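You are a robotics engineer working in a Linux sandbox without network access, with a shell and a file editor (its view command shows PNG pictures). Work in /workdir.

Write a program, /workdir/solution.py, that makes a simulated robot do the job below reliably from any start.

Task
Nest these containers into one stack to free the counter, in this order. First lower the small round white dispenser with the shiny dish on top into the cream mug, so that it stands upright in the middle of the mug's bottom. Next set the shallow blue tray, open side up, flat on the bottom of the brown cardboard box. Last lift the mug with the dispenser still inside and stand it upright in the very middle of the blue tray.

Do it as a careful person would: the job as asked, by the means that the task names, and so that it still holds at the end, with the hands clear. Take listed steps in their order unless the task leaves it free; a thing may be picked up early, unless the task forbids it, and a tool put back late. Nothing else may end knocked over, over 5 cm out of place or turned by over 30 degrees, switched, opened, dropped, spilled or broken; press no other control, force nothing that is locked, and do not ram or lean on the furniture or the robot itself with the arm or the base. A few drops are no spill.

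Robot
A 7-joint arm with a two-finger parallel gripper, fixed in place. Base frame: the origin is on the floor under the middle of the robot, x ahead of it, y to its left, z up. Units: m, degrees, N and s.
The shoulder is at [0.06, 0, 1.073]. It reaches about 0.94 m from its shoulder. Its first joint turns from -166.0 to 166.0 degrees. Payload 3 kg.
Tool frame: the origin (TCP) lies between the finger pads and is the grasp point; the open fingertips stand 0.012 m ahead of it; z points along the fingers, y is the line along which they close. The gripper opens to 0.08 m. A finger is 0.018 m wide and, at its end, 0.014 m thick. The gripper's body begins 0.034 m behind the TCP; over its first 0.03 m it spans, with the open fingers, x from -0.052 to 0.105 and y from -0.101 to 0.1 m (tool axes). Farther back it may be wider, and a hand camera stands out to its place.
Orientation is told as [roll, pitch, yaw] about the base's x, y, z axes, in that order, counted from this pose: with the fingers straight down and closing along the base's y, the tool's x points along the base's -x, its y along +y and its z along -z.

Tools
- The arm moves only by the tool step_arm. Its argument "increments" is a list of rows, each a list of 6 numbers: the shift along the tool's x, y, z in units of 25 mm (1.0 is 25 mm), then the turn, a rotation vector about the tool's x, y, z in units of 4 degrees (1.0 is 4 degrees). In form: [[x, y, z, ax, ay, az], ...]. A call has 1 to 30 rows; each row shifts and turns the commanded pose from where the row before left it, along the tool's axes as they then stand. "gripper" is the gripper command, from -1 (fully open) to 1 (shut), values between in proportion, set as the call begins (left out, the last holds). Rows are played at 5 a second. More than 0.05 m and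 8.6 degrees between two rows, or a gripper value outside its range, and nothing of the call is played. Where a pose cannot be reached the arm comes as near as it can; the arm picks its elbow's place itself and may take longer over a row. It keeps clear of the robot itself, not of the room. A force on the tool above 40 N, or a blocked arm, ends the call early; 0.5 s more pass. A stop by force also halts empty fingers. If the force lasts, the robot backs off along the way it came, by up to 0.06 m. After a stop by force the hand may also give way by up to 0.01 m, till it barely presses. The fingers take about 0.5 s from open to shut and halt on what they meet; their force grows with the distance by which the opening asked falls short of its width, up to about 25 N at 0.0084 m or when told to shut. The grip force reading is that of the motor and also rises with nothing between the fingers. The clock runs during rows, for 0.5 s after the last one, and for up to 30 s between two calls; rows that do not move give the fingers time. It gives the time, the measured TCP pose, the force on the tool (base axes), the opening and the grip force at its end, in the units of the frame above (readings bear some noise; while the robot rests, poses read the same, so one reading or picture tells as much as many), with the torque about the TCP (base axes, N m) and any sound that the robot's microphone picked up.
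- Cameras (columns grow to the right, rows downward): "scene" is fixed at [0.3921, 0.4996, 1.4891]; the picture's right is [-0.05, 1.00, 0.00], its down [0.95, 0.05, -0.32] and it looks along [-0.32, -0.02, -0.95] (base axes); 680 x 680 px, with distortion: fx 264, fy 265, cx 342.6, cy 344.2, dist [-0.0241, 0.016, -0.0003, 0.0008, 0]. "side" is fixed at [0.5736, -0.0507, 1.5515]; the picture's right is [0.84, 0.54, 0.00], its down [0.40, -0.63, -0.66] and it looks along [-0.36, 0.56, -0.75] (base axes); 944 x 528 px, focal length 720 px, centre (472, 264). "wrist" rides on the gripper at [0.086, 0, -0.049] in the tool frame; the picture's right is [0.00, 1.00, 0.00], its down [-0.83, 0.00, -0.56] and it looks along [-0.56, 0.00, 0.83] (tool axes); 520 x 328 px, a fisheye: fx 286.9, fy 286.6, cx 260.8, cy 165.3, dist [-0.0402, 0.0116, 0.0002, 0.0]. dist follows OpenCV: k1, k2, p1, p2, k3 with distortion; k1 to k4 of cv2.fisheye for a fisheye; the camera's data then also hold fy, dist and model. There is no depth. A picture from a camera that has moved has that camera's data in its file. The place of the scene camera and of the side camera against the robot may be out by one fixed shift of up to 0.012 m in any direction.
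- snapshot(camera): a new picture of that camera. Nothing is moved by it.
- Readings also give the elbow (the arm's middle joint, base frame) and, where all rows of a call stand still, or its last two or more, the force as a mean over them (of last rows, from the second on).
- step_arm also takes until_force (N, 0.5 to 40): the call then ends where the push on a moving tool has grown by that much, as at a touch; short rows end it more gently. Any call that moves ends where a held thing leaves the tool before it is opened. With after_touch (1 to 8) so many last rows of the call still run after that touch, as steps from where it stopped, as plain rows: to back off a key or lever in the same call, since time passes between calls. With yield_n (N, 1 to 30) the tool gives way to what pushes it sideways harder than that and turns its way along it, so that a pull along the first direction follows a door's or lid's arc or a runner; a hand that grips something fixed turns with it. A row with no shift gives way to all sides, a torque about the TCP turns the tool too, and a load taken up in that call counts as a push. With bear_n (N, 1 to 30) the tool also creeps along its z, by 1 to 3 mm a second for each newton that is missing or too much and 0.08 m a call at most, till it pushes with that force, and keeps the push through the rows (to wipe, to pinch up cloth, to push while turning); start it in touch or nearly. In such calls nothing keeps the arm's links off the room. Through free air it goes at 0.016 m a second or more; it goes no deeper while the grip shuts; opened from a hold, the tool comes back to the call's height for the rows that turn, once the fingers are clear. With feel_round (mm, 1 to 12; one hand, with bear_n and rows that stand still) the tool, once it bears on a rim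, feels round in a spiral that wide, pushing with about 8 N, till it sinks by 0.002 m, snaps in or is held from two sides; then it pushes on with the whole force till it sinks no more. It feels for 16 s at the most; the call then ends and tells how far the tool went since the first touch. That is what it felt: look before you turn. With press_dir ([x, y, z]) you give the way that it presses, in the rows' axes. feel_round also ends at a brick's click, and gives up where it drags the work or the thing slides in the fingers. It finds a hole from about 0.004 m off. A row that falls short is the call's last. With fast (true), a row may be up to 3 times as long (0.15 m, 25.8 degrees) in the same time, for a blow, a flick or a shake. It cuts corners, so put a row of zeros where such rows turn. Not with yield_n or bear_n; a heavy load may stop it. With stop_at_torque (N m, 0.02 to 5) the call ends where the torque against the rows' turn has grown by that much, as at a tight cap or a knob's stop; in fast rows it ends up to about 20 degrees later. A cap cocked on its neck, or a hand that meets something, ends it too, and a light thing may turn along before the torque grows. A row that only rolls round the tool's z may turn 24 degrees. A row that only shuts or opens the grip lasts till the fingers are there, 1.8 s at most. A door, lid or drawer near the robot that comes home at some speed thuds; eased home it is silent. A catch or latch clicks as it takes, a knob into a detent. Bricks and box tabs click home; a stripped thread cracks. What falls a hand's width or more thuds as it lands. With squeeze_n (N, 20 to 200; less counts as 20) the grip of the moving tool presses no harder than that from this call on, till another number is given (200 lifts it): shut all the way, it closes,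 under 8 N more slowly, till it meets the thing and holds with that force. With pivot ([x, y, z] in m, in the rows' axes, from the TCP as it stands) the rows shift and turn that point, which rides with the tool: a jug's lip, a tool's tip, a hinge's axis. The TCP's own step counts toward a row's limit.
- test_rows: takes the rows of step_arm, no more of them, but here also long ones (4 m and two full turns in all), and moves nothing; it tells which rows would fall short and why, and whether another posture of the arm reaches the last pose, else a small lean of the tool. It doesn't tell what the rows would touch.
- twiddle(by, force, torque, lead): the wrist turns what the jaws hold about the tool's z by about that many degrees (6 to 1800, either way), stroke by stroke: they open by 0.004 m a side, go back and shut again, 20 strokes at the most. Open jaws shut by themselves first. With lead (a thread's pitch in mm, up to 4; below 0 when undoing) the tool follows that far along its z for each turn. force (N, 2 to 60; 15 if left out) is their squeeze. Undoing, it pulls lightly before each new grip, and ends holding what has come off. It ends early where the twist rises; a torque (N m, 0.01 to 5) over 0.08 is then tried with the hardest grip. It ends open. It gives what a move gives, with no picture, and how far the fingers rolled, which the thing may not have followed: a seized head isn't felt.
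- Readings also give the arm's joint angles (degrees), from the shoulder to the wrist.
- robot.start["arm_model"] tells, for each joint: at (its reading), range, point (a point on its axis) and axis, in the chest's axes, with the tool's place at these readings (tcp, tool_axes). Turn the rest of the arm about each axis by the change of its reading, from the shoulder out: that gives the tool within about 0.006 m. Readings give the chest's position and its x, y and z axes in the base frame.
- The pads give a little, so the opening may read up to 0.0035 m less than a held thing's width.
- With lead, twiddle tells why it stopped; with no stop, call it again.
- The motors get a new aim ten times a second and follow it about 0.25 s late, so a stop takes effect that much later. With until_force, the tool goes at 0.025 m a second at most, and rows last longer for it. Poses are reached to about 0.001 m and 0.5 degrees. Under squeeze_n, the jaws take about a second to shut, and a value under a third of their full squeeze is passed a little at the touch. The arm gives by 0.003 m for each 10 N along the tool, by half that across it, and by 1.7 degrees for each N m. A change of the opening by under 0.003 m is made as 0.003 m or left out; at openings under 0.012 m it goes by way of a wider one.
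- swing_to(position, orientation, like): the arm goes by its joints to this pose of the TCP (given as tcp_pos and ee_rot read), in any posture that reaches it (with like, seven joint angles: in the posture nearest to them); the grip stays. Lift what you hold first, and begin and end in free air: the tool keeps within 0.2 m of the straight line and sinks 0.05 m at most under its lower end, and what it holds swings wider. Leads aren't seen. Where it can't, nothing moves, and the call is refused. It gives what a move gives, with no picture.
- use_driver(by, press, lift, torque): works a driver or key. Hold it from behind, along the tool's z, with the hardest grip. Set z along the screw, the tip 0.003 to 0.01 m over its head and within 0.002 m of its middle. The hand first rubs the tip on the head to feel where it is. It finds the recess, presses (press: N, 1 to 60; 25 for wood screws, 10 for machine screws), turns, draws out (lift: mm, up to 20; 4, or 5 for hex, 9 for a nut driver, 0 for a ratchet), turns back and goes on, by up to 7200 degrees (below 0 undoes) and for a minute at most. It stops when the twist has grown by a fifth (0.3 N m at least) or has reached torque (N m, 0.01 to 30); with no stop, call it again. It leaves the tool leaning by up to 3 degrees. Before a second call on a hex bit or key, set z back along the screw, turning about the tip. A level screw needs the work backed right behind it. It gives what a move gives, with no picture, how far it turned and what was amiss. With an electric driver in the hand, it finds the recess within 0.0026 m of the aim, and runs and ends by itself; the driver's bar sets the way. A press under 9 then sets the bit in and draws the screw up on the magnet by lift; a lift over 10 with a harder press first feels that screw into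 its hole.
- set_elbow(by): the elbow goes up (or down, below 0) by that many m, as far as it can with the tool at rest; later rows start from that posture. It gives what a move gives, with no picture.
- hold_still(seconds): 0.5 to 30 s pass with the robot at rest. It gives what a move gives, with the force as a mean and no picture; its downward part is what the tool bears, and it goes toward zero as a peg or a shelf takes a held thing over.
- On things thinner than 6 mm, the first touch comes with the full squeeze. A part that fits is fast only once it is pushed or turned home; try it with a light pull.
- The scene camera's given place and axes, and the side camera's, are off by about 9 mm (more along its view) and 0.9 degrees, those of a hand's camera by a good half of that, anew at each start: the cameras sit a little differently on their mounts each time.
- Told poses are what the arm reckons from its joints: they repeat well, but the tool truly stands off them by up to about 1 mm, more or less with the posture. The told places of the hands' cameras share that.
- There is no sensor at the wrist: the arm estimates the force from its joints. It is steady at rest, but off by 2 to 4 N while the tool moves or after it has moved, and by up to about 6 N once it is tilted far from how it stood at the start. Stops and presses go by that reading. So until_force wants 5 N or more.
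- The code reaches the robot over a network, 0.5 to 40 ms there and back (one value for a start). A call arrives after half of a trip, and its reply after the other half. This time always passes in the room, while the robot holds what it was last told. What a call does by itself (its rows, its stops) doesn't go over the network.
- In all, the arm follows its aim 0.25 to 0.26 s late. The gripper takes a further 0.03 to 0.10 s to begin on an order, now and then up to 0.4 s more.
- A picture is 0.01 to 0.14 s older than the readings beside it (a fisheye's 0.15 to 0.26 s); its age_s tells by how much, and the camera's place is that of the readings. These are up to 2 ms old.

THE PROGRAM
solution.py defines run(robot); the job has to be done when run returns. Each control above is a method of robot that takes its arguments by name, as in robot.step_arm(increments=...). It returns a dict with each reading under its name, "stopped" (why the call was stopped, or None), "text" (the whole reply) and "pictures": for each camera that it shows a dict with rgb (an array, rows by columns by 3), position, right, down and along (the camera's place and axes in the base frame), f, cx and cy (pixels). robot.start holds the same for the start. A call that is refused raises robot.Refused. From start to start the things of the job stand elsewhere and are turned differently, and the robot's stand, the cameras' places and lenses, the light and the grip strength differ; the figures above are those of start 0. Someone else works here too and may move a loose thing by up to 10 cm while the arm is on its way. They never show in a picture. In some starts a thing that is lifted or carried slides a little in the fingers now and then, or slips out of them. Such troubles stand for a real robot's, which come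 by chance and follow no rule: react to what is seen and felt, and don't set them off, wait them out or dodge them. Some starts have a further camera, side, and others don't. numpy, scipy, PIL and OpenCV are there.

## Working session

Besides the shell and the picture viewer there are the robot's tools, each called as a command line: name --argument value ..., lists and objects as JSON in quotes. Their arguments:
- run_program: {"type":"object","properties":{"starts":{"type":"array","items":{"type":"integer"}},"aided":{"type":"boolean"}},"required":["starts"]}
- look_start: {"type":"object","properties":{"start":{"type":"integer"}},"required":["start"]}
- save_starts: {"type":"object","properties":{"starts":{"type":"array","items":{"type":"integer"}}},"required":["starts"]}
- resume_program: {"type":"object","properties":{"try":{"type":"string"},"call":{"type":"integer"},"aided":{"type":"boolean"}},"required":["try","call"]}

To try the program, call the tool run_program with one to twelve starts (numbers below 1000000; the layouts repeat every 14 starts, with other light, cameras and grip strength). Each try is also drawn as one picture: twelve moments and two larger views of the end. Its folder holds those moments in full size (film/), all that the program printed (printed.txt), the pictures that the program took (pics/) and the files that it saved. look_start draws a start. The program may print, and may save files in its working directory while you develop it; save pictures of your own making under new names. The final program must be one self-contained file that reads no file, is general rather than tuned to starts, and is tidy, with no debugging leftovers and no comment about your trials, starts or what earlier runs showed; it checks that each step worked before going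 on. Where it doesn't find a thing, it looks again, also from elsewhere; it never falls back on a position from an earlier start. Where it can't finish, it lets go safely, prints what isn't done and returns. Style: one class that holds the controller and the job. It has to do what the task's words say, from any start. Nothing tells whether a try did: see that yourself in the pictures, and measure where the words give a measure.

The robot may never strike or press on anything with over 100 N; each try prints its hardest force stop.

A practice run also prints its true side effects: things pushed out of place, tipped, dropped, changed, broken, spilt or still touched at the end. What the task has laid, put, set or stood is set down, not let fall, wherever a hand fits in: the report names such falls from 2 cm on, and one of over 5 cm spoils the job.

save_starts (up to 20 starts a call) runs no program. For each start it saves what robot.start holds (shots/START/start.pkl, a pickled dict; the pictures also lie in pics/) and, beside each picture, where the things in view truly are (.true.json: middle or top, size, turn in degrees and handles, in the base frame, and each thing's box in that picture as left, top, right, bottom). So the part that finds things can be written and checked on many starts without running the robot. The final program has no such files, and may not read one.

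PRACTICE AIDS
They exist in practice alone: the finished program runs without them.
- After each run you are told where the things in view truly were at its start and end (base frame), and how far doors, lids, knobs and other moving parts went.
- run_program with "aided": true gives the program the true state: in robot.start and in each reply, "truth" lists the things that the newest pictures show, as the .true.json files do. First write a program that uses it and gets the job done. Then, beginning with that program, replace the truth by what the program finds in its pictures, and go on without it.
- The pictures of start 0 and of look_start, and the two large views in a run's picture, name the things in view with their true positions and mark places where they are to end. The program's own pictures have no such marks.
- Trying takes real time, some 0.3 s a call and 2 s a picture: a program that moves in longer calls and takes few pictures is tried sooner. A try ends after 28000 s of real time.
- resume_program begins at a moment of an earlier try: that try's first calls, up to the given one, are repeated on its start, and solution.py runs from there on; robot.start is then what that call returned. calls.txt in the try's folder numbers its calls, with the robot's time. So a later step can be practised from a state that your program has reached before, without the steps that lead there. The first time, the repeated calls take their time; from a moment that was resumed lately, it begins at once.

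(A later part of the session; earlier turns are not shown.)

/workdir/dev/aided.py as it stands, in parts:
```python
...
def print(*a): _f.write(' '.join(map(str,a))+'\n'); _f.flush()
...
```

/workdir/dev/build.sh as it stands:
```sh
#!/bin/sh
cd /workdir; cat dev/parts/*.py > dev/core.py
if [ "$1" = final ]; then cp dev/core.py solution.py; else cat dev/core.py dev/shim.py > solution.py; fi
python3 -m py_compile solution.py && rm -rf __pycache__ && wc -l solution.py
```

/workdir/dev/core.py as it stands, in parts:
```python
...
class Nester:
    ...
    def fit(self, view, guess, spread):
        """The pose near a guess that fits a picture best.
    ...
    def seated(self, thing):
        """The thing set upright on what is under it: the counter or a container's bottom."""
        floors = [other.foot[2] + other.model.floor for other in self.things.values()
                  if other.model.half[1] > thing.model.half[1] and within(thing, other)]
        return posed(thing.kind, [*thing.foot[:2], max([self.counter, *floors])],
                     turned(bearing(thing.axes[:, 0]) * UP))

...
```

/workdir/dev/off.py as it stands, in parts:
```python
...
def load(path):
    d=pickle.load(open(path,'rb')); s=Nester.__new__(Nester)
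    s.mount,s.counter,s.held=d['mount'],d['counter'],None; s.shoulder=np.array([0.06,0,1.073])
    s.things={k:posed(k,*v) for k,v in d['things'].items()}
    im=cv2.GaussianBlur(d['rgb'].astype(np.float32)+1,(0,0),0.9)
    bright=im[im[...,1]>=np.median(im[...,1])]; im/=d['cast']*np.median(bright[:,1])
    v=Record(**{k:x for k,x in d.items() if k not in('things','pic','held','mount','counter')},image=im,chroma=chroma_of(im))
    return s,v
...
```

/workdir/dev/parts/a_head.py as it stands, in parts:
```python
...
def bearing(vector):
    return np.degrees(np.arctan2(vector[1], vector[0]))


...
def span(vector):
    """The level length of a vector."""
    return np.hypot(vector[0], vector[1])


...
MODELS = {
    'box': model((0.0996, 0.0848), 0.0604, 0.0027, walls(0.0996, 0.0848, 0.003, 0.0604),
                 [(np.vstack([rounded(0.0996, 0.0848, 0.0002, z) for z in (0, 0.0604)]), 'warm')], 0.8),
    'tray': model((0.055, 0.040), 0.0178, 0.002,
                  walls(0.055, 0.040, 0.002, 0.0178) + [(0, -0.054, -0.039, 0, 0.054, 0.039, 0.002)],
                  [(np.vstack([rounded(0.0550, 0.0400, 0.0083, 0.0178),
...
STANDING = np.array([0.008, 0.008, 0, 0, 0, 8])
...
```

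run_program --starts '[246,247,248,249,250,251,252,253,254,255,256,257]'

```text
start 246: the program ran to its end; ended at 230 s after 225 calls; force stops 0; side effects: none; picture: runs/039_start246/film.png
truly, at the start (base frame, m): alcohol dispenser middle [0.316, 0.393, 0.784], turned -36.0 degrees; mug middle [0.327, 0.218, 0.797], turned -121.0 degrees; parts tray middle [0.344, 0.587, 0.759], turned 13.0 degrees; box for repaired phones top [0.57, 0.407, 0.752], turned 0.0 degrees
truly, at the end (base frame, m): alcohol dispenser middle [0.572, 0.41, 0.796], turned -86.0 degrees; mug middle [0.554, 0.407, 0.802], turned -177.0 degrees; parts tray middle [0.572, 0.408, 0.762], turned -1.0 degrees; box for repaired phones top [0.57, 0.407, 0.752], turned 0.0 degrees; box for repaired phones middle [0.57, 0.407, 0.78], turned 0.0 degrees; pliers middle [0.629, 0.569, 0.758], turned -15.0 degrees; notebook middle [0.64, 0.217, 0.756], turned 85.0 degrees; insulating tape middle [0.51, 0.707, 0.759], turned 0.0 degrees
truly, parts that move: orange cupboard door turns from 0 (shut) to 100 (open) degrees: 0 at the start, 0 to 0 on the way, 0 at the end
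Lost hold of the dispenser.
Done: the dispenser stands in the mug, the mug in the tray and the tray in the box.

start 247: the program ran to its end; ended at 217 s after 213 calls; force stops 0; side effects: none; picture: runs/039_start247/film.png
truly, at the start (base frame, m): alcohol dispenser middle [0.363, 0.472, 0.784], turned -34.0 degrees; mug middle [0.352, 0.296, 0.797], turned 158.0 degrees; parts tray middle [0.382, 0.572, 0.759], turned -4.0 degrees; box for repaired phones top [0.57, 0.455, 0.752], turned 0.0 degrees; notebook middle [0.64, 0.265, 0.756], turned 85.0 degrees
truly, at the end (base frame, m): alcohol dispenser middle [0.569, 0.452, 0.796], turned -13.0 degrees; mug middle [0.553, 0.453, 0.802], turned -173.0 degrees; parts tray middle [0.571, 0.455, 0.762], turned 0.0 degrees; box for repaired phones top [0.57, 0.455, 0.752], turned 0.0 degrees; box for repaired phones middle [0.57, 0.455, 0.78], turned 0.0 degrees; pliers middle [0.629, 0.617, 0.758], turned -15.0 degrees; notebook middle [0.64, 0.265, 0.756], turned 85.0 degrees; insulating tape middle [0.51, 0.755, 0.759], turned 0.0 degrees
truly, parts that move: orange cupboard door turns from 0 (shut) to 100 (open) degrees: 0 at the start, 0 to 0 on the way, 0 at the end
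Done: the dispenser stands in the mug, the mug in the tray and the tray in the box.

start 248: the program ran to its end; ended at 227 s after 217 calls; force stops 0; side effects: none; picture: runs/039_start248/film.png
truly, at the start (base frame, m): alcohol dispenser middle [0.361, 0.512, 0.784], turned -60.0 degrees; mug middle [0.362, 0.388, 0.797], turned -132.0 degrees; parts tray middle [0.376, 0.831, 0.76], turned -22.0 degrees; box for repaired phones top [0.548, 0.51, 0.752], turned 0.0 degrees; notebook middle [0.618, 0.32, 0.756], turned 85.0 degrees
truly, at the end (base frame, m): alcohol dispenser middle [0.546, 0.511, 0.796], turned -117.0 degrees; mug middle [0.53, 0.509, 0.802], turned -176.0 degrees; parts tray middle [0.548, 0.51, 0.762], turned -180.0 degrees; box for repaired phones top [0.548, 0.51, 0.752], turned 0.0 degrees; box for repaired phones middle [0.548, 0.51, 0.78], turned 0.0 degrees; pliers middle [0.607, 0.672, 0.758], turned -15.0 degrees; notebook middle [0.618, 0.32, 0.756], turned 85.0 degrees; insulating tape middle [0.488, 0.81, 0.759], turned 0.0 degrees
Done: the dispenser stands in the mug, the mug in the tray and the tray in the box.

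start 249: the program ran to its end; ended at 277 s after 274 calls; force stops 0; side effects: none; picture: runs/039_start249/film.png
truly, at the start (base frame, m): alcohol dispenser middle [0.601, 0.003, 0.784], turned 119.0 degrees; mug middle [0.51, -0.073, 0.797], turned -56.0 degrees; parts tray middle [0.835, 0.345, 0.759], turned -113.0 degrees; box for repaired phones top [0.79, -0.016, 0.752], turned -45.0 degrees
truly, at the end (base frame, m): alcohol dispenser middle [0.793, -0.014, 0.796], turned 116.0 degrees; mug middle [0.806, -0.027, 0.802], turned -47.0 degrees; parts tray middle [0.794, -0.015, 0.762], turned 137.0 degrees; box for repaired phones top [0.79, -0.016, 0.752], turned -45.0 degrees; box for repaired phones middle [0.79, -0.016, 0.78], turned -45.0 degrees; pliers middle [0.946, 0.057, 0.758], turned -60.0 degrees; notebook middle [0.705, -0.2, 0.756], turned 40.0 degrees; cotton bud pot middle [1.096, 0.064, 0.797], turned -45.0 degrees; insulating tape middle [0.959, 0.239, 0.759], turned -45.0 degrees
Lost hold of the tray.
Done: the dispenser stands in the mug, the mug in the tray and the tray in the box.

start 250: the program ran to its end; ended at 230 s after 213 calls; force stops 0; side effects: none; picture: runs/039_start250/film.png
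truly, at the start (base frame, m): alcohol dispenser middle [0.447, 0.439, 0.784], turned -11.0 degrees; mug middle [0.388, 0.302, 0.797], turned -63.0 degrees; parts tray middle [0.42, 0.556, 0.759], turned -7.0 degrees; box for repaired phones top [0.656, 0.56, 0.752], turned 0.0 degrees
truly, at the end (base frame, m): alcohol dispenser middle [0.656, 0.561, 0.796], turned 47.0 degrees; mug middle [0.675, 0.56, 0.802], turned -3.0 degrees; parts tray middle [0.657, 0.561, 0.762], turned 0.0 degrees; box for repaired phones top [0.656, 0.56, 0.752], turned 0.0 degrees; box for repaired phones middle [0.656, 0.56, 0.78], turned 0.0 degrees; notebook middle [0.726, 0.37, 0.756], turned 85.0 degrees; pliers middle [0.715, 0.722, 0.758], turned -15.0 degrees; insulating tape middle [0.596, 0.86, 0.759], turned 0.0 degrees
truly, parts that move: orange cupboard door turns from 0 (shut) to 100 (open) degrees: 0 at the start, 0 to 0 on the way, 0 at the end
Done: the dispenser stands in the mug, the mug in the tray and the tray in the box.

start 251: the program ran to its end; ended at 206 s after 198 calls; force stops 0; side effects: none; picture: runs/039_start251/film.png
truly, at the start (base frame, m): alcohol dispenser middle [0.623, 0.101, 0.784], turned 44.0 degrees; mug middle [0.403, -0.063, 0.797], turned 154.0 degrees; parts tray middle [0.749, 0.285, 0.76], turned -162.0 degrees; box for repaired phones top [0.736, -0.015, 0.752], turned -45.0 degrees
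truly, at the end (base frame, m): alcohol dispenser middle [0.737, -0.015, 0.796], turned 17.0 degrees; mug middle [0.724, -0.003, 0.802], turned 138.0 degrees; parts tray middle [0.737, -0.015, 0.762], turned 135.0 degrees; box for repaired phones top [0.736, -0.015, 0.752], turned -45.0 degrees; box for repaired phones middle [0.736, -0.015, 0.78], turned -45.0 degrees; pliers middle [0.893, 0.058, 0.758], turned -60.0 degrees; notebook middle [0.651, -0.199, 0.756], turned 40.0 degrees; insulating tape middle [0.906, 0.24, 0.759], turned -45.0 degrees; cotton bud pot middle [1.096, 0.064, 0.797], turned -45.0 degrees
Done: the dispenser stands in the mug, the mug in the tray and the tray in the box.

start 252: the program ran to its end; ended at 227 s after 214 calls; force stops 0; side effects: none; picture: runs/039_start252/film.png
truly, at the start (base frame, m): alcohol dispenser middle [0.305, 0.304, 0.785], turned 116.0 degrees; mug middle [0.434, 0.294, 0.797], turned -91.0 degrees; parts tray middle [0.416, 0.719, 0.759], turned -91.0 degrees; box for repaired phones top [0.57, 0.472, 0.752], turned 0.0 degrees
truly, at the end (base frame, m): alcohol dispenser middle [0.569, 0.472, 0.796], turned 31.0 degrees; mug middle [0.553, 0.471, 0.802], turned -177.0 degrees; parts tray middle [0.571, 0.472, 0.762], turned 179.0 degrees; box for repaired phones top [0.57, 0.472, 0.752], turned 0.0 degrees; box for repaired phones middle [0.57, 0.472, 0.78], turned 0.0 degrees; pliers middle [0.629, 0.634, 0.758], turned -15.0 degrees; notebook middle [0.64, 0.282, 0.756], turned 85.0 degrees; insulating tape middle [0.51, 0.772, 0.759], turned 0.0 degrees
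Done: the dispenser stands in the mug, the mug in the tray and the tray in the box.

start 253: the program ran to its end; ended at 219 s after 209 calls; force stops 0; side effects: none; picture: runs/039_start253/film.png
truly, at the start (base frame, m): alcohol dispenser middle [0.379, 0.504, 0.784], turned -64.0 degrees; mug middle [0.347, 0.289, 0.797], turned 30.0 degrees; parts tray middle [0.326, 0.789, 0.76], turned -56.0 degrees; box for repaired phones top [0.57, 0.475, 0.752], turned 0.0 degrees
truly, at the end (base frame, m): alcohol dispenser middle [0.57, 0.475, 0.796], turned -100.0 degrees; mug middle [0.589, 0.476, 0.802], turned 4.0 degrees; parts tray middle [0.572, 0.475, 0.762], turned -179.0 degrees; box for repaired phones top [0.57, 0.475, 0.752], turned 0.0 degrees; box for repaired phones middle [0.57, 0.475, 0.78], turned 0.0 degrees; pliers middle [0.629, 0.637, 0.758], turned -15.0 degrees; notebook middle [0.64, 0.285, 0.756], turned 85.0 degrees; insulating tape middle [0.51, 0.775, 0.759], turned 0.0 degrees
Done: the dispenser stands in the mug, the mug in the tray and the tray in the box.

start 254: the program ran to its end; ended at 229 s after 220 calls; force stops 0; side effects: none; picture: runs/039_start254/film.png
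truly, at the start (base frame, m): alcohol dispenser middle [0.373, 0.465, 0.784], turned -70.0 degrees; mug middle [0.386, 0.25, 0.797], turned 5.0 degrees; parts tray middle [0.455, 0.746, 0.759], turned -93.0 degrees; box for repaired phones top [0.568, 0.56, 0.752], turned 0.0 degrees; box for repaired phones middle [0.568, 0.56, 0.78], turned 0.0 degrees; notebook middle [0.638, 0.37, 0.756], turned 85.0 degrees
truly, at the end (base frame, m): alcohol dispenser middle [0.567, 0.557, 0.796], turned -75.0 degrees; mug middle [0.587, 0.564, 0.802], turned 8.0 degrees; parts tray middle [0.571, 0.561, 0.762], turned -178.0 degrees; box for repaired phones top [0.568, 0.56, 0.752], turned 0.0 degrees; box for repaired phones middle [0.568, 0.56, 0.78], turned 0.0 degrees; notebook middle [0.638, 0.37, 0.756], turned 85.0 degrees; pliers middle [0.627, 0.722, 0.758], turned -15.0 degrees; insulating tape middle [0.508, 0.86, 0.759], turned 0.0 degrees
Done: the dispenser stands in the mug, the mug in the tray and the tray in the box.

start 255: the program ran to its end; ended at 300 s after 281 calls; force stops 0; side effects: none; picture: runs/039_start255/film.png
truly, at the start (base frame, m): alcohol dispenser middle [0.409, 0.553, 0.784], turned 20.0 degrees; mug middle [0.476, 0.33, 0.797], turned -101.0 degrees; parts tray middle [0.364, 0.67, 0.759], turned 114.0 degrees; box for repaired phones top [0.611, 0.51, 0.752], turned 0.0 degrees; box for repaired phones middle [0.611, 0.51, 0.78], turned 0.0 degrees
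truly, at the end (base frame, m): alcohol dispenser middle [0.605, 0.512, 0.796], turned -68.0 degrees; mug middle [0.585, 0.51, 0.802], turned -178.0 degrees; parts tray middle [0.602, 0.511, 0.762], turned 179.0 degrees; box for repaired phones top [0.611, 0.51, 0.752], turned 0.0 degrees; box for repaired phones middle [0.611, 0.51, 0.78], turned 0.0 degrees; pliers middle [0.67, 0.672, 0.758], turned -15.0 degrees; notebook middle [0.681, 0.32, 0.756], turned 85.0 degrees; insulating tape middle [0.551, 0.81, 0.759], turned 0.0 degrees; cotton bud pot middle [0.73, 0.82, 0.797], turned 0.0 degrees
Done: the dispenser stands in the mug, the mug in the tray and the tray in the box.

start 256: the program ran to its end; ended at 211 s after 198 calls; force stops 0; side effects: none; picture: runs/039_start256/film.png
truly, at the start (base frame, m): alcohol dispenser middle [0.308, 0.507, 0.785], turned -93.0 degrees; mug middle [0.343, 0.275, 0.797], turned 20.0 degrees; parts tray middle [0.388, 0.742, 0.759], turned 140.0 degrees; box for repaired phones top [0.604, 0.51, 0.752], turned 0.0 degrees
truly, at the end (base frame, m): alcohol dispenser middle [0.607, 0.51, 0.796], turned -121.0 degrees; mug middle [0.622, 0.512, 0.802], turned 3.0 degrees; parts tray middle [0.604, 0.512, 0.762], turned -180.0 degrees; box for repaired phones top [0.604, 0.51, 0.752], turned 0.0 degrees; box for repaired phones middle [0.604, 0.51, 0.78], turned 0.0 degrees; pliers middle [0.663, 0.672, 0.758], turned -15.0 degrees; notebook middle [0.674, 0.32, 0.756], turned 85.0 degrees; insulating tape middle [0.544, 0.81, 0.759], turned 0.0 degrees; cotton bud pot middle [0.73, 0.82, 0.797], turned 0.0 degrees
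Done: the dispenser stands in the mug, the mug in the tray and the tray in the box.

start 257: the program ran to its end; ended at 221 s after 212 calls; force stops 0; side effects: none; picture: runs/039_start257/film.png
truly, at the start (base frame, m): alcohol dispenser middle [0.325, 0.396, 0.784], turned 136.0 degrees; mug middle [0.388, 0.234, 0.797], turned 90.0 degrees; parts tray middle [0.308, 0.632, 0.76], turned 84.0 degrees; box for repaired phones top [0.534, 0.51, 0.752], turned 0.0 degrees
truly, at the end (base frame, m): alcohol dispenser middle [0.534, 0.508, 0.796], turned -125.0 degrees; mug middle [0.516, 0.508, 0.802], turned -174.0 degrees; parts tray middle [0.535, 0.51, 0.762], turned 0.0 degrees; box for repaired phones top [0.534, 0.51, 0.752], turned 0.0 degrees; box for repaired phones middle [0.534, 0.51, 0.78], turned 0.0 degrees; pliers middle [0.593, 0.672, 0.758], turned -15.0 degrees; notebook middle [0.604, 0.32, 0.756], turned 85.0 degrees; insulating tape middle [0.474, 0.81, 0.759], turned 0.0 degrees
truly, parts that move: orange cupboard door turns from 0 (shut) to 100 (open) degrees: 0 at the start, 0 to 0 on the way, 0 at the end
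Done: the dispenser stands in the mug, the mug in the tray and the tray in the box.
```

```bash
cd /workdir && python3 - <<'E'
import cv2,numpy as np,glob,json
def sheet(s):
    fs=sorted(glob.glob(f'runs/039_start{s}/pics/*_wrist.png'))[5:]
    ims=[]
    for f in fs:
        i=cv2.resize(cv2.imread(f),(156,98),interpolation=cv2.INTER_AREA); i=np.clip(i*1.3,0,255).astype(np.uint8)
        cv2.putText(i,f'{s}/'+f.split('/')[-1][:3],(2,11),0,0.38,(0,255,255),1); ims.append(i)
    while len(ims)%10: ims.append(np.zeros_like(ims[0]))
    return np.vstack([np.hstack(ims[k:k+10]) for k in range(0,len(ims),10)])
cv2.imwrite('dev/sheetA.png',np.vstack([sheet(255),sheet(249)])); cv2.imwrite('dev/sheetB.png',np.vstack([sheet(246),sheet(254)]))
E={246:((.572,.41),(.554,.407,-177),(.572,.408)),247:((.569,.452),(.553,.453,-173),(.571,.455)),248:((.546,.511),(.53,.509,-176),(.548,.51)),
249:((.793,-.014),(.806,-.027,-47),(.794,-.015)),250:((.656,.561),(.675,.56,-3),(.657,.561)),251:((.737,-.015),(.724,-.003,138),(.737,-.015)),
252:((.569,.472),(.553,.471,-177),(.571,.472)),253:((.57,.475),(.589,.476,4),(.572,.475)),254:((.567,.557),(.587,.564,8),(.571,.561)),
255:((.605,.512),(.585,.51,-178),(.602,.511)),256:((.607,.51),(.622,.512,3),(.604,.512)),257:((.534,.508),(.516,.508,-174),(.535,.51))}
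for s,(d,m,t) in E.items():
    a=np.array(m[:2])-0.018*np.array([np.cos(np.radians(m[2])),np.sin(np.radians(m[2]))])
    print(s,'disp-mug %.1f mug-tray %.1f'%(1e3*np.linalg.norm(a-d),1e3*np.linalg.norm(a-t)),len(glob.glob(f'runs/039_start{s}/pics/*_wrist.png')))
E
cmp solution.py runs/039_start255/solution.py && echo "file is the one tried"
```

```text
246 disp-mug 2.1 mug-tray 0.1 41
247 disp-mug 3.7 mug-tray 0.2 40
248 disp-mug 2.1 mug-tray 0.3 40
249 disp-mug 0.7 mug-tray 1.2 51
250 disp-mug 1.0 mug-tray 0.1 41
251 disp-mug 0.4 mug-tray 0.4 36
252 disp-mug 2.0 mug-tray 0.1 41
253 disp-mug 1.1 mug-tray 1.0 39
254 disp-mug 5.0 mug-tray 1.9 41
255 disp-mug 2.4 mug-tray 1.1 48
256 disp-mug 3.2 mug-tray 0.9 36
257 disp-mug 1.9 mug-tray 1.1 40
file is the one tried
```

View /workdir/dev/sheetA.png

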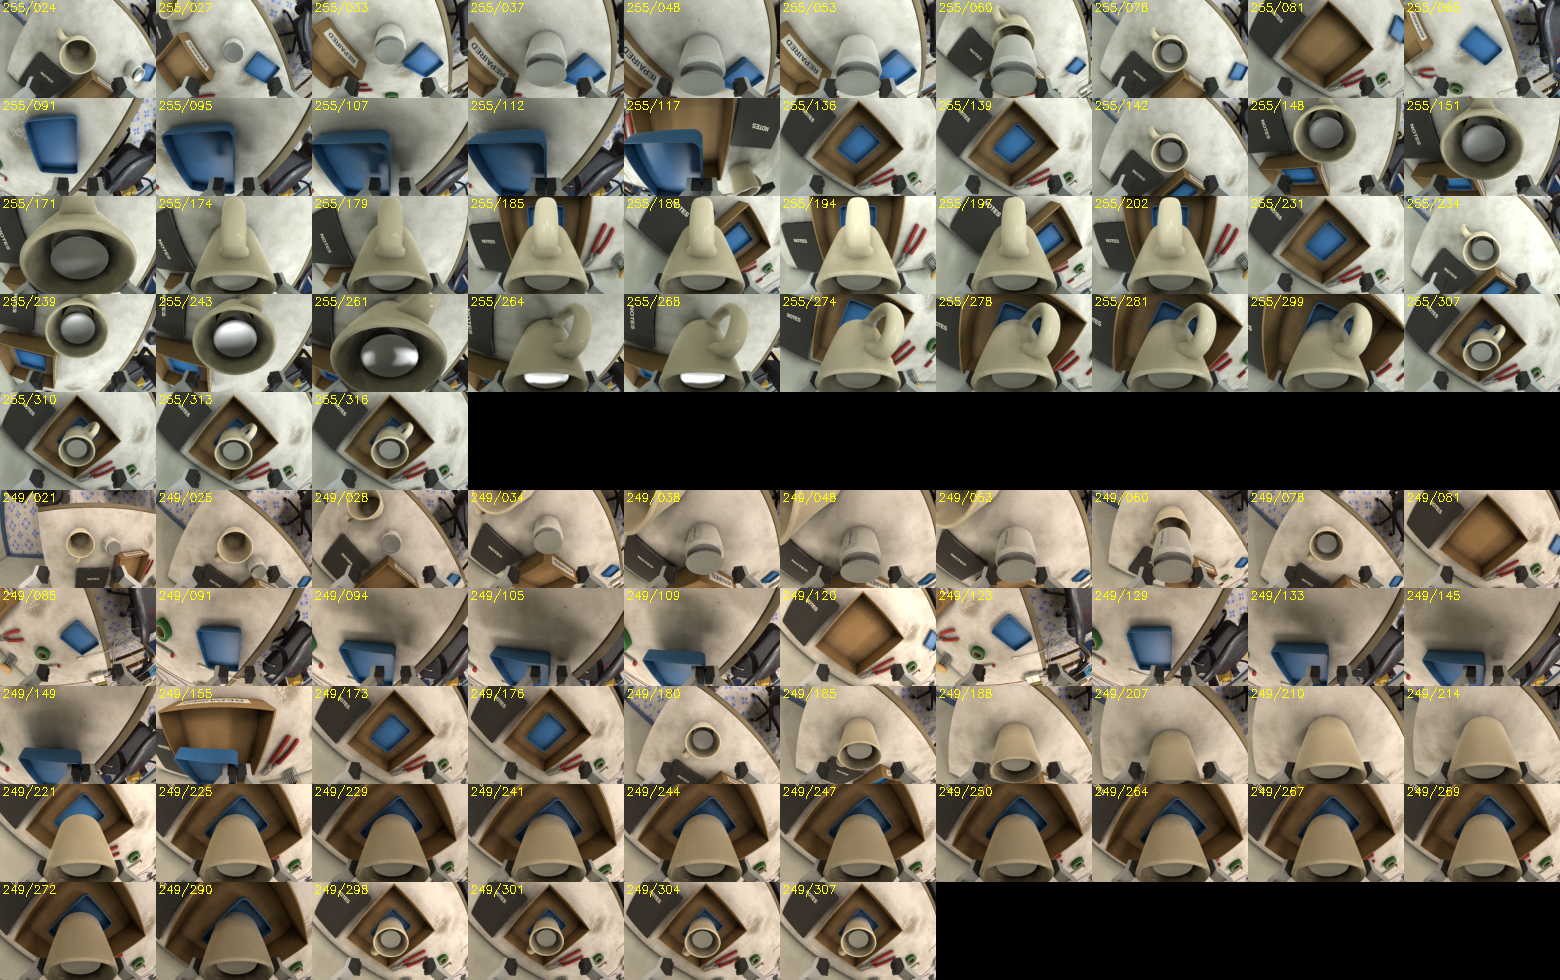

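View /workdir/dev/sheetB.png

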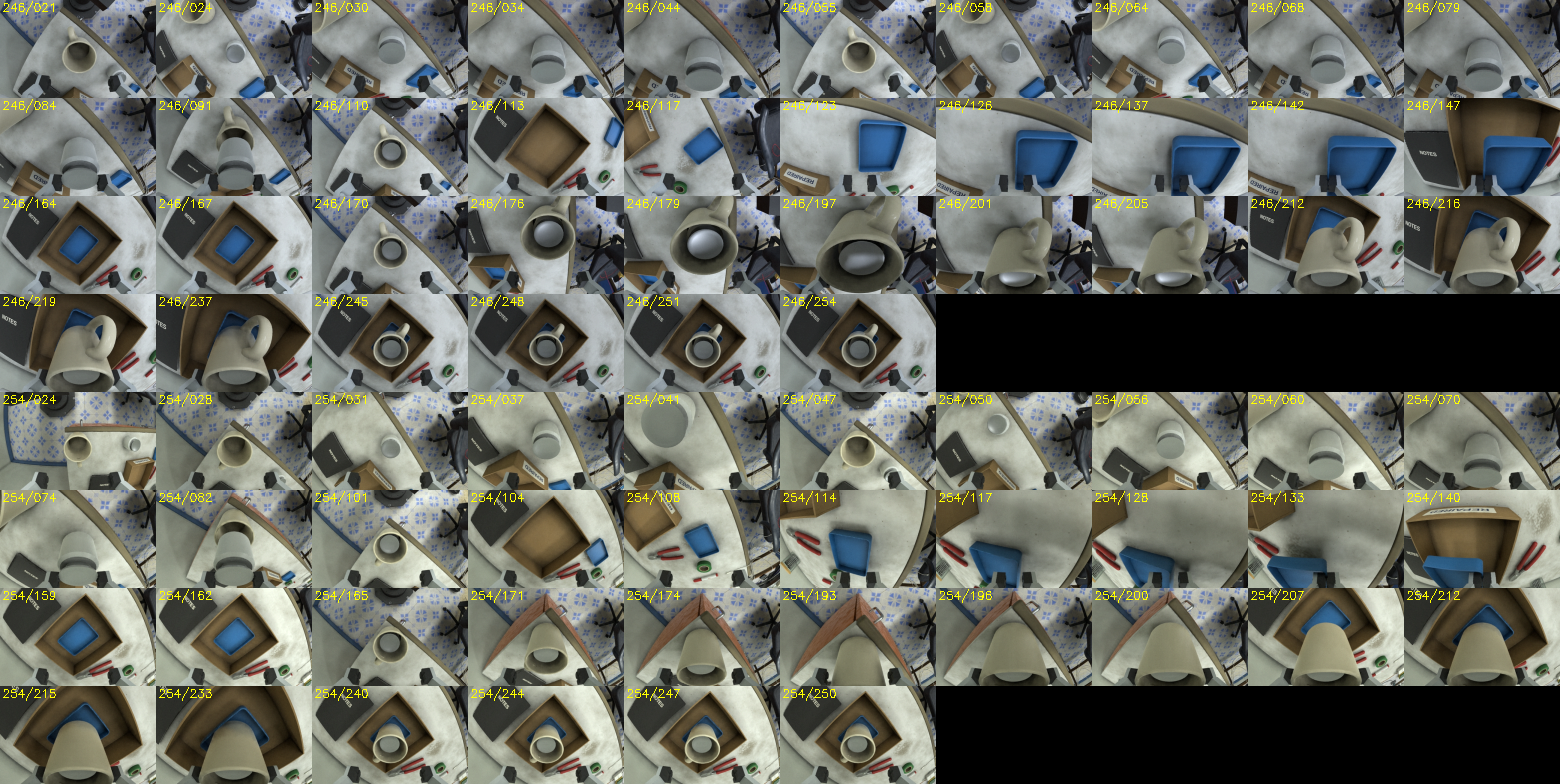

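```bash
cd /workdir && sh dev/build.sh && cat dev/mkresume.py | head -40; python3 -c "
import cv2,numpy as np
ims=[cv2.imread(f'runs/039_start255/pics/{k}_wrist.png') for k in ('185','188','202')]
cv2.imwrite('dev/m255.png',np.hstack(ims))"
```

```text
1153 solution.py
import sys,pickle,glob,numpy as np
d=pickle.load(open(sys.argv[1],'rb'))
code='''
def _survey(s):
    s.mount=np.array(%r); s.counter=%r; s.cast=np.array(%r)
    s.things={k:posed(k,f,np.array(a)) for k,(f,a) in %r.items()}
    s.open_to(0.08)
Nester.survey=_survey
def run(robot):
    spy=_Spy(robot); spy.start=dict(robot.start); spy.start['pictures']=robot.snapshot(camera='wrist')['pictures']
    _run(spy)
'''%(d['mount'].tolist(),float(d['counter']),d['cast'].tolist(),{k:(f.tolist(),a.tolist()) for k,(f,a) in d['things'].items()})
open('solution.py','a').write(code)
```

run_program --starts '[255]' --aided true

```text
start 255: the program ran to its end; ended at 299 s after 279 calls; force stops 0; side effects: none; picture: runs/040_start255/film.png
truly, at the start (base frame, m): alcohol dispenser middle [0.409, 0.553, 0.784], turned 20.0 degrees; mug middle [0.476, 0.33, 0.797], turned -101.0 degrees; parts tray middle [0.364, 0.67, 0.759], turned 114.0 degrees; box for repaired phones top [0.611, 0.51, 0.752], turned 0.0 degrees; box for repaired phones middle [0.611, 0.51, 0.78], turned 0.0 degrees
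truly, at the end (base frame, m): alcohol dispenser middle [0.614, 0.514, 0.796], turned -68.0 degrees; mug middle [0.592, 0.511, 0.802], turned -178.0 degrees; parts tray middle [0.61, 0.512, 0.762], turned 179.0 degrees; box for repaired phones top [0.611, 0.51, 0.752], turned 0.0 degrees; box for repaired phones middle [0.611, 0.51, 0.78], turned 0.0 degrees; pliers middle [0.67, 0.672, 0.758], turned -15.0 degrees; notebook middle [0.681, 0.32, 0.756], turned 85.0 degrees; insulating tape middle [0.551, 0.81, 0.759], turned 0.0 degrees; cotton bud pot middle [0.73, 0.82, 0.797], turned 0.0 degrees
Done: the dispenser stands in the mug, the mug in the tray and the tray in the box.
```

View /workdir/dev/m255.png

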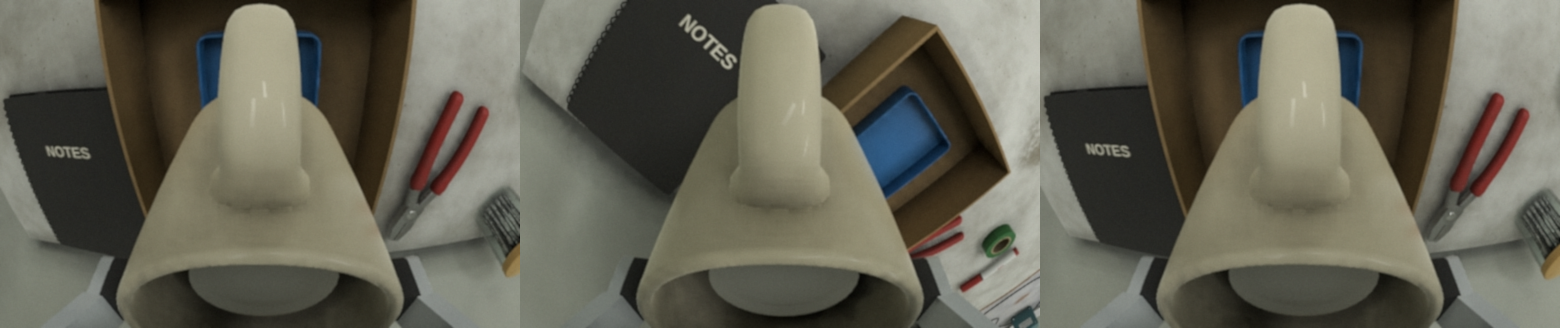

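```bash
cd /workdir && grep "^CAL" runs/040_start255/log.txt; awk '/GRIP mug/{f=1} f' runs/040_start255/log.txt | grep -v "^      d\|^TRUE" | cut -c1-170 | sed -n 1,60p; ls dev/*.py | tr '\n' ' '
```

```text
CAL [ 0.0007  0.0003  0.0115 -0.0404 -0.1452  0.2251] 0.7497471575208344 13
GRIP mug [0.    0.    0.095] 0.022 180 0 0 [ 0.4788  0.3485  0.8347 79.25    0.      0.    ]
#23 t145 [483.7 377.6 893.3  78.9   0.    0.2] w 0.08
   follow mug [479.5 348.8 749.7] yaw -100.7 tilt 0.0 m0.83 s0.96 c1.00
#24 t148 [485.6 377.9 865.   79.5   0.2  -0.2] w 0.08
   follow mug [479.6 348.9 749.7] yaw -100.7 tilt 0.0 m0.82 s0.96 c1.00
   straddled True [0.4852 0.3784 0.8347] [0.4848, 0.3785, 0.8344] [-0.1, 1.1, 1.7] foot None
#25 t161 [484.9 378.5 834.6  79.1   0.    0.1] w 0.08
   follow mug [479.1 348.9 749.7] yaw -100.7 tilt 0.0 m0.65 s0.75 c0.98
#26 t165 [479.7 349.3 834.8  79.1   0.    0.1] w 0.08
   follow mug [479.4 349.3 749.7] yaw -100.7 tilt 0.0 m0.90 s0.58 c0.87
PICK mug True
#27 t169 [479.4 349.3 859.5  79.1   0.    0. ] w 0.0777
   hold True mug [479.  348.5 776.1] yaw -100.9 tilt 0.2 m0.93 s0.58 c0.79 [ 0.8  0.2 83.4] bite 23.6
LIFT True
LOW True [ 0.48   0.35   0.861 79.4    0.    -0.1  ] went 0.000 left 0.208
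#28 t176 [610.3 510.2 909.2  -0.6   0.1   0.1] w 0.0777
   hold True mug [608.7 511.  825.2] yaw 179.4 tilt 0.3 m0.95 s0.58 c0.96 [ 1.5  0.6 84. ] bite 23.0
   follow FAIL tray [609.7 511.5 752.4] yaw 179.2 tilt 0.0 m0.00 s0.00 c0.00
SET False
#29 t180 [637.5 399.8 935.9  42.9  -0.1  -0.2] w 0.0777
   follow box [610.7 511.1 749.7] yaw -0.0 tilt 0.0 m0.88 s0.49 c0.99
   search box None
   follow tray [609.5 511.8 752.4] yaw 179.6 tilt 0.0 m1.00 s0.60 c1.00
LOW True [ 0.616  0.492  0.939  7.035  0.121 -0.157] went 0.197 left 0.020
#30 t186 [610.9 510.  909.6  -0.7   0.2  -0.2] w 0.0777
   hold True mug [609.  510.3 826. ] yaw 179.3 tilt 0.1 m0.95 s0.58 c0.97 [ 1.6  0.5 83.6] bite 23.4
   follow FAIL tray [609.5 511.8 752.4] yaw 179.6 tilt 0.0 m0.00 s0.00 c0.00
SET False
#31 t190 [637.2 399.9 936.4  42.5   0.4   0. ] w 0.0777
   follow box [610.6 511.3 749.7] yaw 0.0 tilt 0.0 m0.88 s0.49 c0.99
   search box None
   follow tray [609.4 511.7 752.4] yaw 179.4 tilt 0.0 m1.00 s0.59 c1.00
LOW True [ 0.616  0.492  0.939  6.943  0.179 -0.111] went 0.197 left 0.020
#32 t196 [611.1 510.1 909.1  -0.8   0.2  -0.2] w 0.0777
   hold True mug [609.4 510.2 825.2] yaw 179.2 tilt 0.0 m0.96 s0.58 c0.96 [ 1.4  0.4 83.9] bite 23.1
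   follow FAIL tray [609.4 511.7 752.4] yaw 179.4 tilt 0.0 m0.00 s0.00 c0.00
SET False
   lowered False [0.4802 0.3498 0.8315] [0.4803, 0.3502, 0.8347] [-0.6, 1.9, 3.7] foot [0.4799 0.3485 0.7508]
#33 t221 [589.6 492.6 943.4  42.7  10.    0. ] w 0.08
   follow box [610.8 510.  749.7] yaw -0.1 tilt 0.0 m1.00 s0.98 c1.00
   follow tray [609.8 511.4 752.4] yaw 179.2 tilt 0.0 m1.00 s1.00 c1.00
#34 t224 [480.8 349.5 942.7  39.6  20.    0. ] w 0.08
   follow mug [479.8 348.9 749.7] yaw -101.1 tilt 0.0 m1.00 s0.96 c0.96
   handle True -100.8
FAULT mug the mug is not in the tray off [-130.  -162.5   -2.7] mug [479.9 347.5 750.9] yaw -100.9 tilt 0.8 m0.99 s0.95 c0.95
GRIP mug [0.    0.    0.095] 0.022 157.5 0 0 [ 0.4798  0.3489  0.8347 56.6501  0.      0.    ]
#35 t228 [495.8 373.6 892.2  56.4   0.2   0. ] w 0.08
   follow mug [480.1 349.3 749.7] yaw -100.8 tilt 0.0 m0.88 s0.95 c0.98
#36 t232 [496.4 374.7 864.6  56.5   0.2   0. ] w 0.08
   follow mug [480.4 348.9 749.7] yaw -100.8 tilt 0.0 m0.71 s0.95 c0.97
   straddled True [0.4968 0.374  0.8347] [0.4968, 0.3741, 0.8349] [0.9, -0.6, 0.8] foot None
#37 t244 [496.7 374.1 835.   56.4   0.2   0. ] w 0.08
   follow mug [479.7 349.6 749.7] yaw -100.8 tilt 0.0 m0.70 s0.73 c0.88
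#38 t248 [480.  349.4 835.   56.4   0.2   0. ] w 0.08
   follow mug [480.4 349.3 749.7] yaw -100.8 tilt 0.0 m0.84 s0.52 c0.94
PICK mug True
#39 t252 [480.4 349.3 859.6  56.5  -0.1   0.1] w 0.0786
   hold True mug [479.9 348.7 775.7] yaw -101.0 tilt 0.3 m0.90 s0.51 c0.80 [ 1.  -0.  83.9] bite 23.1
LIFT True
LOW True [ 0.481  0.349  0.862 56.9   -0.2    0.   ] went 0.000 left 0.207
dev/aided.py dev/base.py dev/col.py dev/core.py dev/drop_tray.py dev/ed.py dev/final_a.py dev/final_b.py dev/final_c.py dev/geo.py dev/mkresume.py dev/mont.py dev/off.py dev/off_mug.py dev/shim.py dev/sumlog.py dev/t_came.py dev/t_det.py dev/t_false.py dev/t_fit.py dev/t_h2.py dev/t_h3.py dev/t_handle.py dev/t_perch.py dev/t_sum.py dev/vis0.py 
```

```bash
cd /workdir && cat dev/off.py | head -40; sed -n 1,25p dev/t_perch.py
```

```text
import sys,pickle,glob,json,re; sys.path.insert(0,'dev')
import numpy as np, cv2, core
from core import *
def load(path):
    d=pickle.load(open(path,'rb')); s=Nester.__new__(Nester)
    s.mount,s.counter,s.held=d['mount'],d['counter'],None; s.shoulder=np.array([0.06,0,1.073])
    s.things={k:posed(k,*v) for k,v in d['things'].items()}
    im=cv2.GaussianBlur(d['rgb'].astype(np.float32)+1,(0,0),0.9)
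    bright=im[im[...,1]>=np.median(im[...,1])]; im/=d['cast']*np.median(bright[:,1])
    v=Record(**{k:x for k,x in d.items() if k not in('things','pic','held','mount','counter')},image=im,chroma=chroma_of(im))
    return s,v
YAW={0:-91,1:30,2:5,3:-101,4:20,5:90,6:-180,7:-30,8:-121,9:158,10:-132,11:-56,12:-63,13:154}
from off import *
def show(t): return t and '%s yaw %.0f tilt %.1f m%.2f sc%.2f s%.2f c%.2f'%(np.round(t.foot*1000),bearing(t.axes[:,0]),tilt_of(t),t.match,t.score,t.share,t.tint)
for d,ns in (('7',(11,12,14)),('1',(12,15,18))):
  for n in ns:
    s,v=load('runs/028_start%s/v%02d.pkl'%(d,n))
    print(d,n,show(s.spot(v,'tray')))
```

```bash
cd /workdir && cat > dev/t_occ.py <<'E'
from off import *
def show(t): return t and '%s yaw %.1f m%.2f s%.2f c%.2f'%(np.round(t.foot*1000,1),bearing(t.axes[:,0]),t.match,t.share,t.tint)
def setw(w):
    m=core.MODELS['mug']; m.blocks[-2:,2]=-w; m.blocks[-2:,5]=w
files=[]
for f in sorted(glob.glob('runs/0[234]*_start*/v*.pkl')):
    if int(f[5:8])<20: continue
    d=pickle.load(open(f,'rb'))
    if d['held']!='mug': continue
    m,t=d['things']['mug'],d['things']['tray']
    if span(m[0]-t[0])<0.02 and m[0][2]>0.81: files.append((f,float(bearing(d['tool'].T@m[1][:,0]))))
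rows=[]
for f,a in files:
    r=[]
    for w in (0.009,0.007):
        setw(w); s,v=load(f); t=s.fit(v,s.seated(s.things['tray']),STANDING); r.append(t)
    rows.append((abs(a),f,r))
for a,f,r in sorted(rows,key=lambda x:x[0]):
    if a<30 or min(t.share for t in r)<0.25 or min(t.match for t in r)<0.9: print('%.0f'%a,f[5:],show(r[0]),'|',show(r[1]))
print(len(rows), np.histogram([r[0] for r in rows],[0,11,33,60,150,170,181])[0])
E
python3 dev/t_occ.py
```

```text
0 040_start255/v28.pkl [609.7 511.5 752.4] yaw 179.2 m0.00 s0.00 c0.00 | [609.5 511.4 752.4] yaw 179.3 m1.00 s0.25 c1.00
0 027_start92/v31.pkl [569.6 409.1 752.9] yaw 0.2 m1.00 s0.14 c1.00 | [569.5 409.1 752.9] yaw 0.1 m1.00 s0.32 c1.00
0 032_start227/v32.pkl [609.8 510.7 752.5] yaw -179.6 m1.00 s0.20 c1.00 | [609.6 510.5 752.5] yaw -179.8 m1.00 s0.38 c1.00
0 040_start255/v30.pkl [609.5 511.8 752.4] yaw 179.6 m0.00 s0.00 c0.00 | [609.4 511.4 752.4] yaw 179.5 m1.00 s0.25 c1.00
0 021_start73/v46.pkl [610.4 511.  753.3] yaw 0.4 m1.00 s0.16 c1.00 | [610.3 510.7 753.3] yaw 0.2 m1.00 s0.32 c1.00
0 040_start255/v32.pkl [609.4 511.7 752.4] yaw 179.4 m0.00 s0.00 c0.00 | [609.2 511.3 752.4] yaw 179.4 m1.00 s0.24 c1.00
0 025_start87/v28.pkl [609.7 510.4 752.2] yaw 180.0 m1.00 s0.29 c1.00 | [609.5 510.5 752.2] yaw -179.8 m1.00 s0.33 c1.00
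0 025_start78/v28.pkl [570.6 407.7 752.9] yaw -0.4 m1.00 s0.27 c1.00 | [570.7 407.8 752.9] yaw -0.3 m1.00 s0.32 c1.00
0 020_start64/v32.pkl [571.1 406.2 753.3] yaw 0.4 m1.00 s0.14 c1.00 | [571.3 406.2 753.3] yaw 0.3 m1.00 s0.17 c1.00
0 027_start98/v35.pkl [570.5 469.8 753.1] yaw -0.1 m1.00 s0.16 c1.00 | [570.6 469.9 753.1] yaw -0.1 m1.00 s0.29 c1.00
0 024_start34/v25.pkl [535.7 508.1 752.6] yaw 67.0 m1.00 s0.16 c1.00 | [536.1 508.9 752.6] yaw 66.6 m1.00 s0.28 c1.00
0 024_start34/v19.pkl [567.8 513.2 752.6] yaw 2.4 m0.70 s0.20 c1.00 | [567.8 513.8 752.6] yaw 2.6 m0.67 s0.23 c0.93
22 020_start69/v28.pkl [742.8 -19.7 752.7] yaw -45.3 m1.00 s0.30 c1.00 | [742.8 -19.7 752.7] yaw -45.3 m1.00 s0.32 c1.00
23 035_start241/v32.pkl [611.4 513.1 752.6] yaw 179.9 m1.00 s0.36 c1.00 | [611.4 513.1 752.6] yaw 179.9 m1.00 s0.37 c1.00
23 025_start83/v31.pkl [737.  -15.1 752.9] yaw -44.7 m1.00 s0.32 c1.00 | [737.  -15.1 752.9] yaw -44.7 m1.00 s0.34 c1.00
23 040_start255/v40.pkl [609.6 511.7 752.4] yaw 179.3 m1.00 s0.34 c1.00 | [609.6 511.7 752.4] yaw 179.3 m1.00 s0.35 c0.98
23 033_start3/v28.pkl [610.6 510.5 752.2] yaw -179.6 m1.00 s0.32 c1.00 | [610.5 510.5 752.2] yaw -179.6 m1.00 s0.33 c1.00
23 032_start232/v32.pkl [571.1 408.3 753.9] yaw 0.1 m1.00 s0.28 c1.00 | [571.1 408.3 753.9] yaw 0.1 m1.00 s0.29 c1.00
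23 027_start97/v34.pkl [736.8 -15.7 753.3] yaw -45.1 m1.00 s0.35 c1.00 | [736.8 -15.7 753.3] yaw -45.1 m1.00 s0.36 c1.00
23 032_start223/v32.pkl [736.4 -16.6 753. ] yaw -44.9 m1.00 s0.28 c1.00 | [736.4 -16.6 753. ] yaw -44.9 m1.00 s0.30 c1.00
23 027_start101/v28.pkl [611.1 510.8 753. ] yaw -0.1 m1.00 s0.35 c1.00 | [611.1 510.8 753. ] yaw -0.1 m1.00 s0.36 c1.00
23 023_start34/v34.pkl [569.1 505.1 752.6] yaw -0.1 m1.00 s0.35 c1.00 | [569.2 505.1 752.6] yaw -0.0 m1.00 s0.36 c1.00
45 025_start75/v31.pkl [534.7 510.2 753.1] yaw 0.5 m0.91 s0.50 c0.91 | [534.7 510.2 753.1] yaw 0.5 m0.88 s0.52 c0.88
73 [12 10 18 26  7  0]
```

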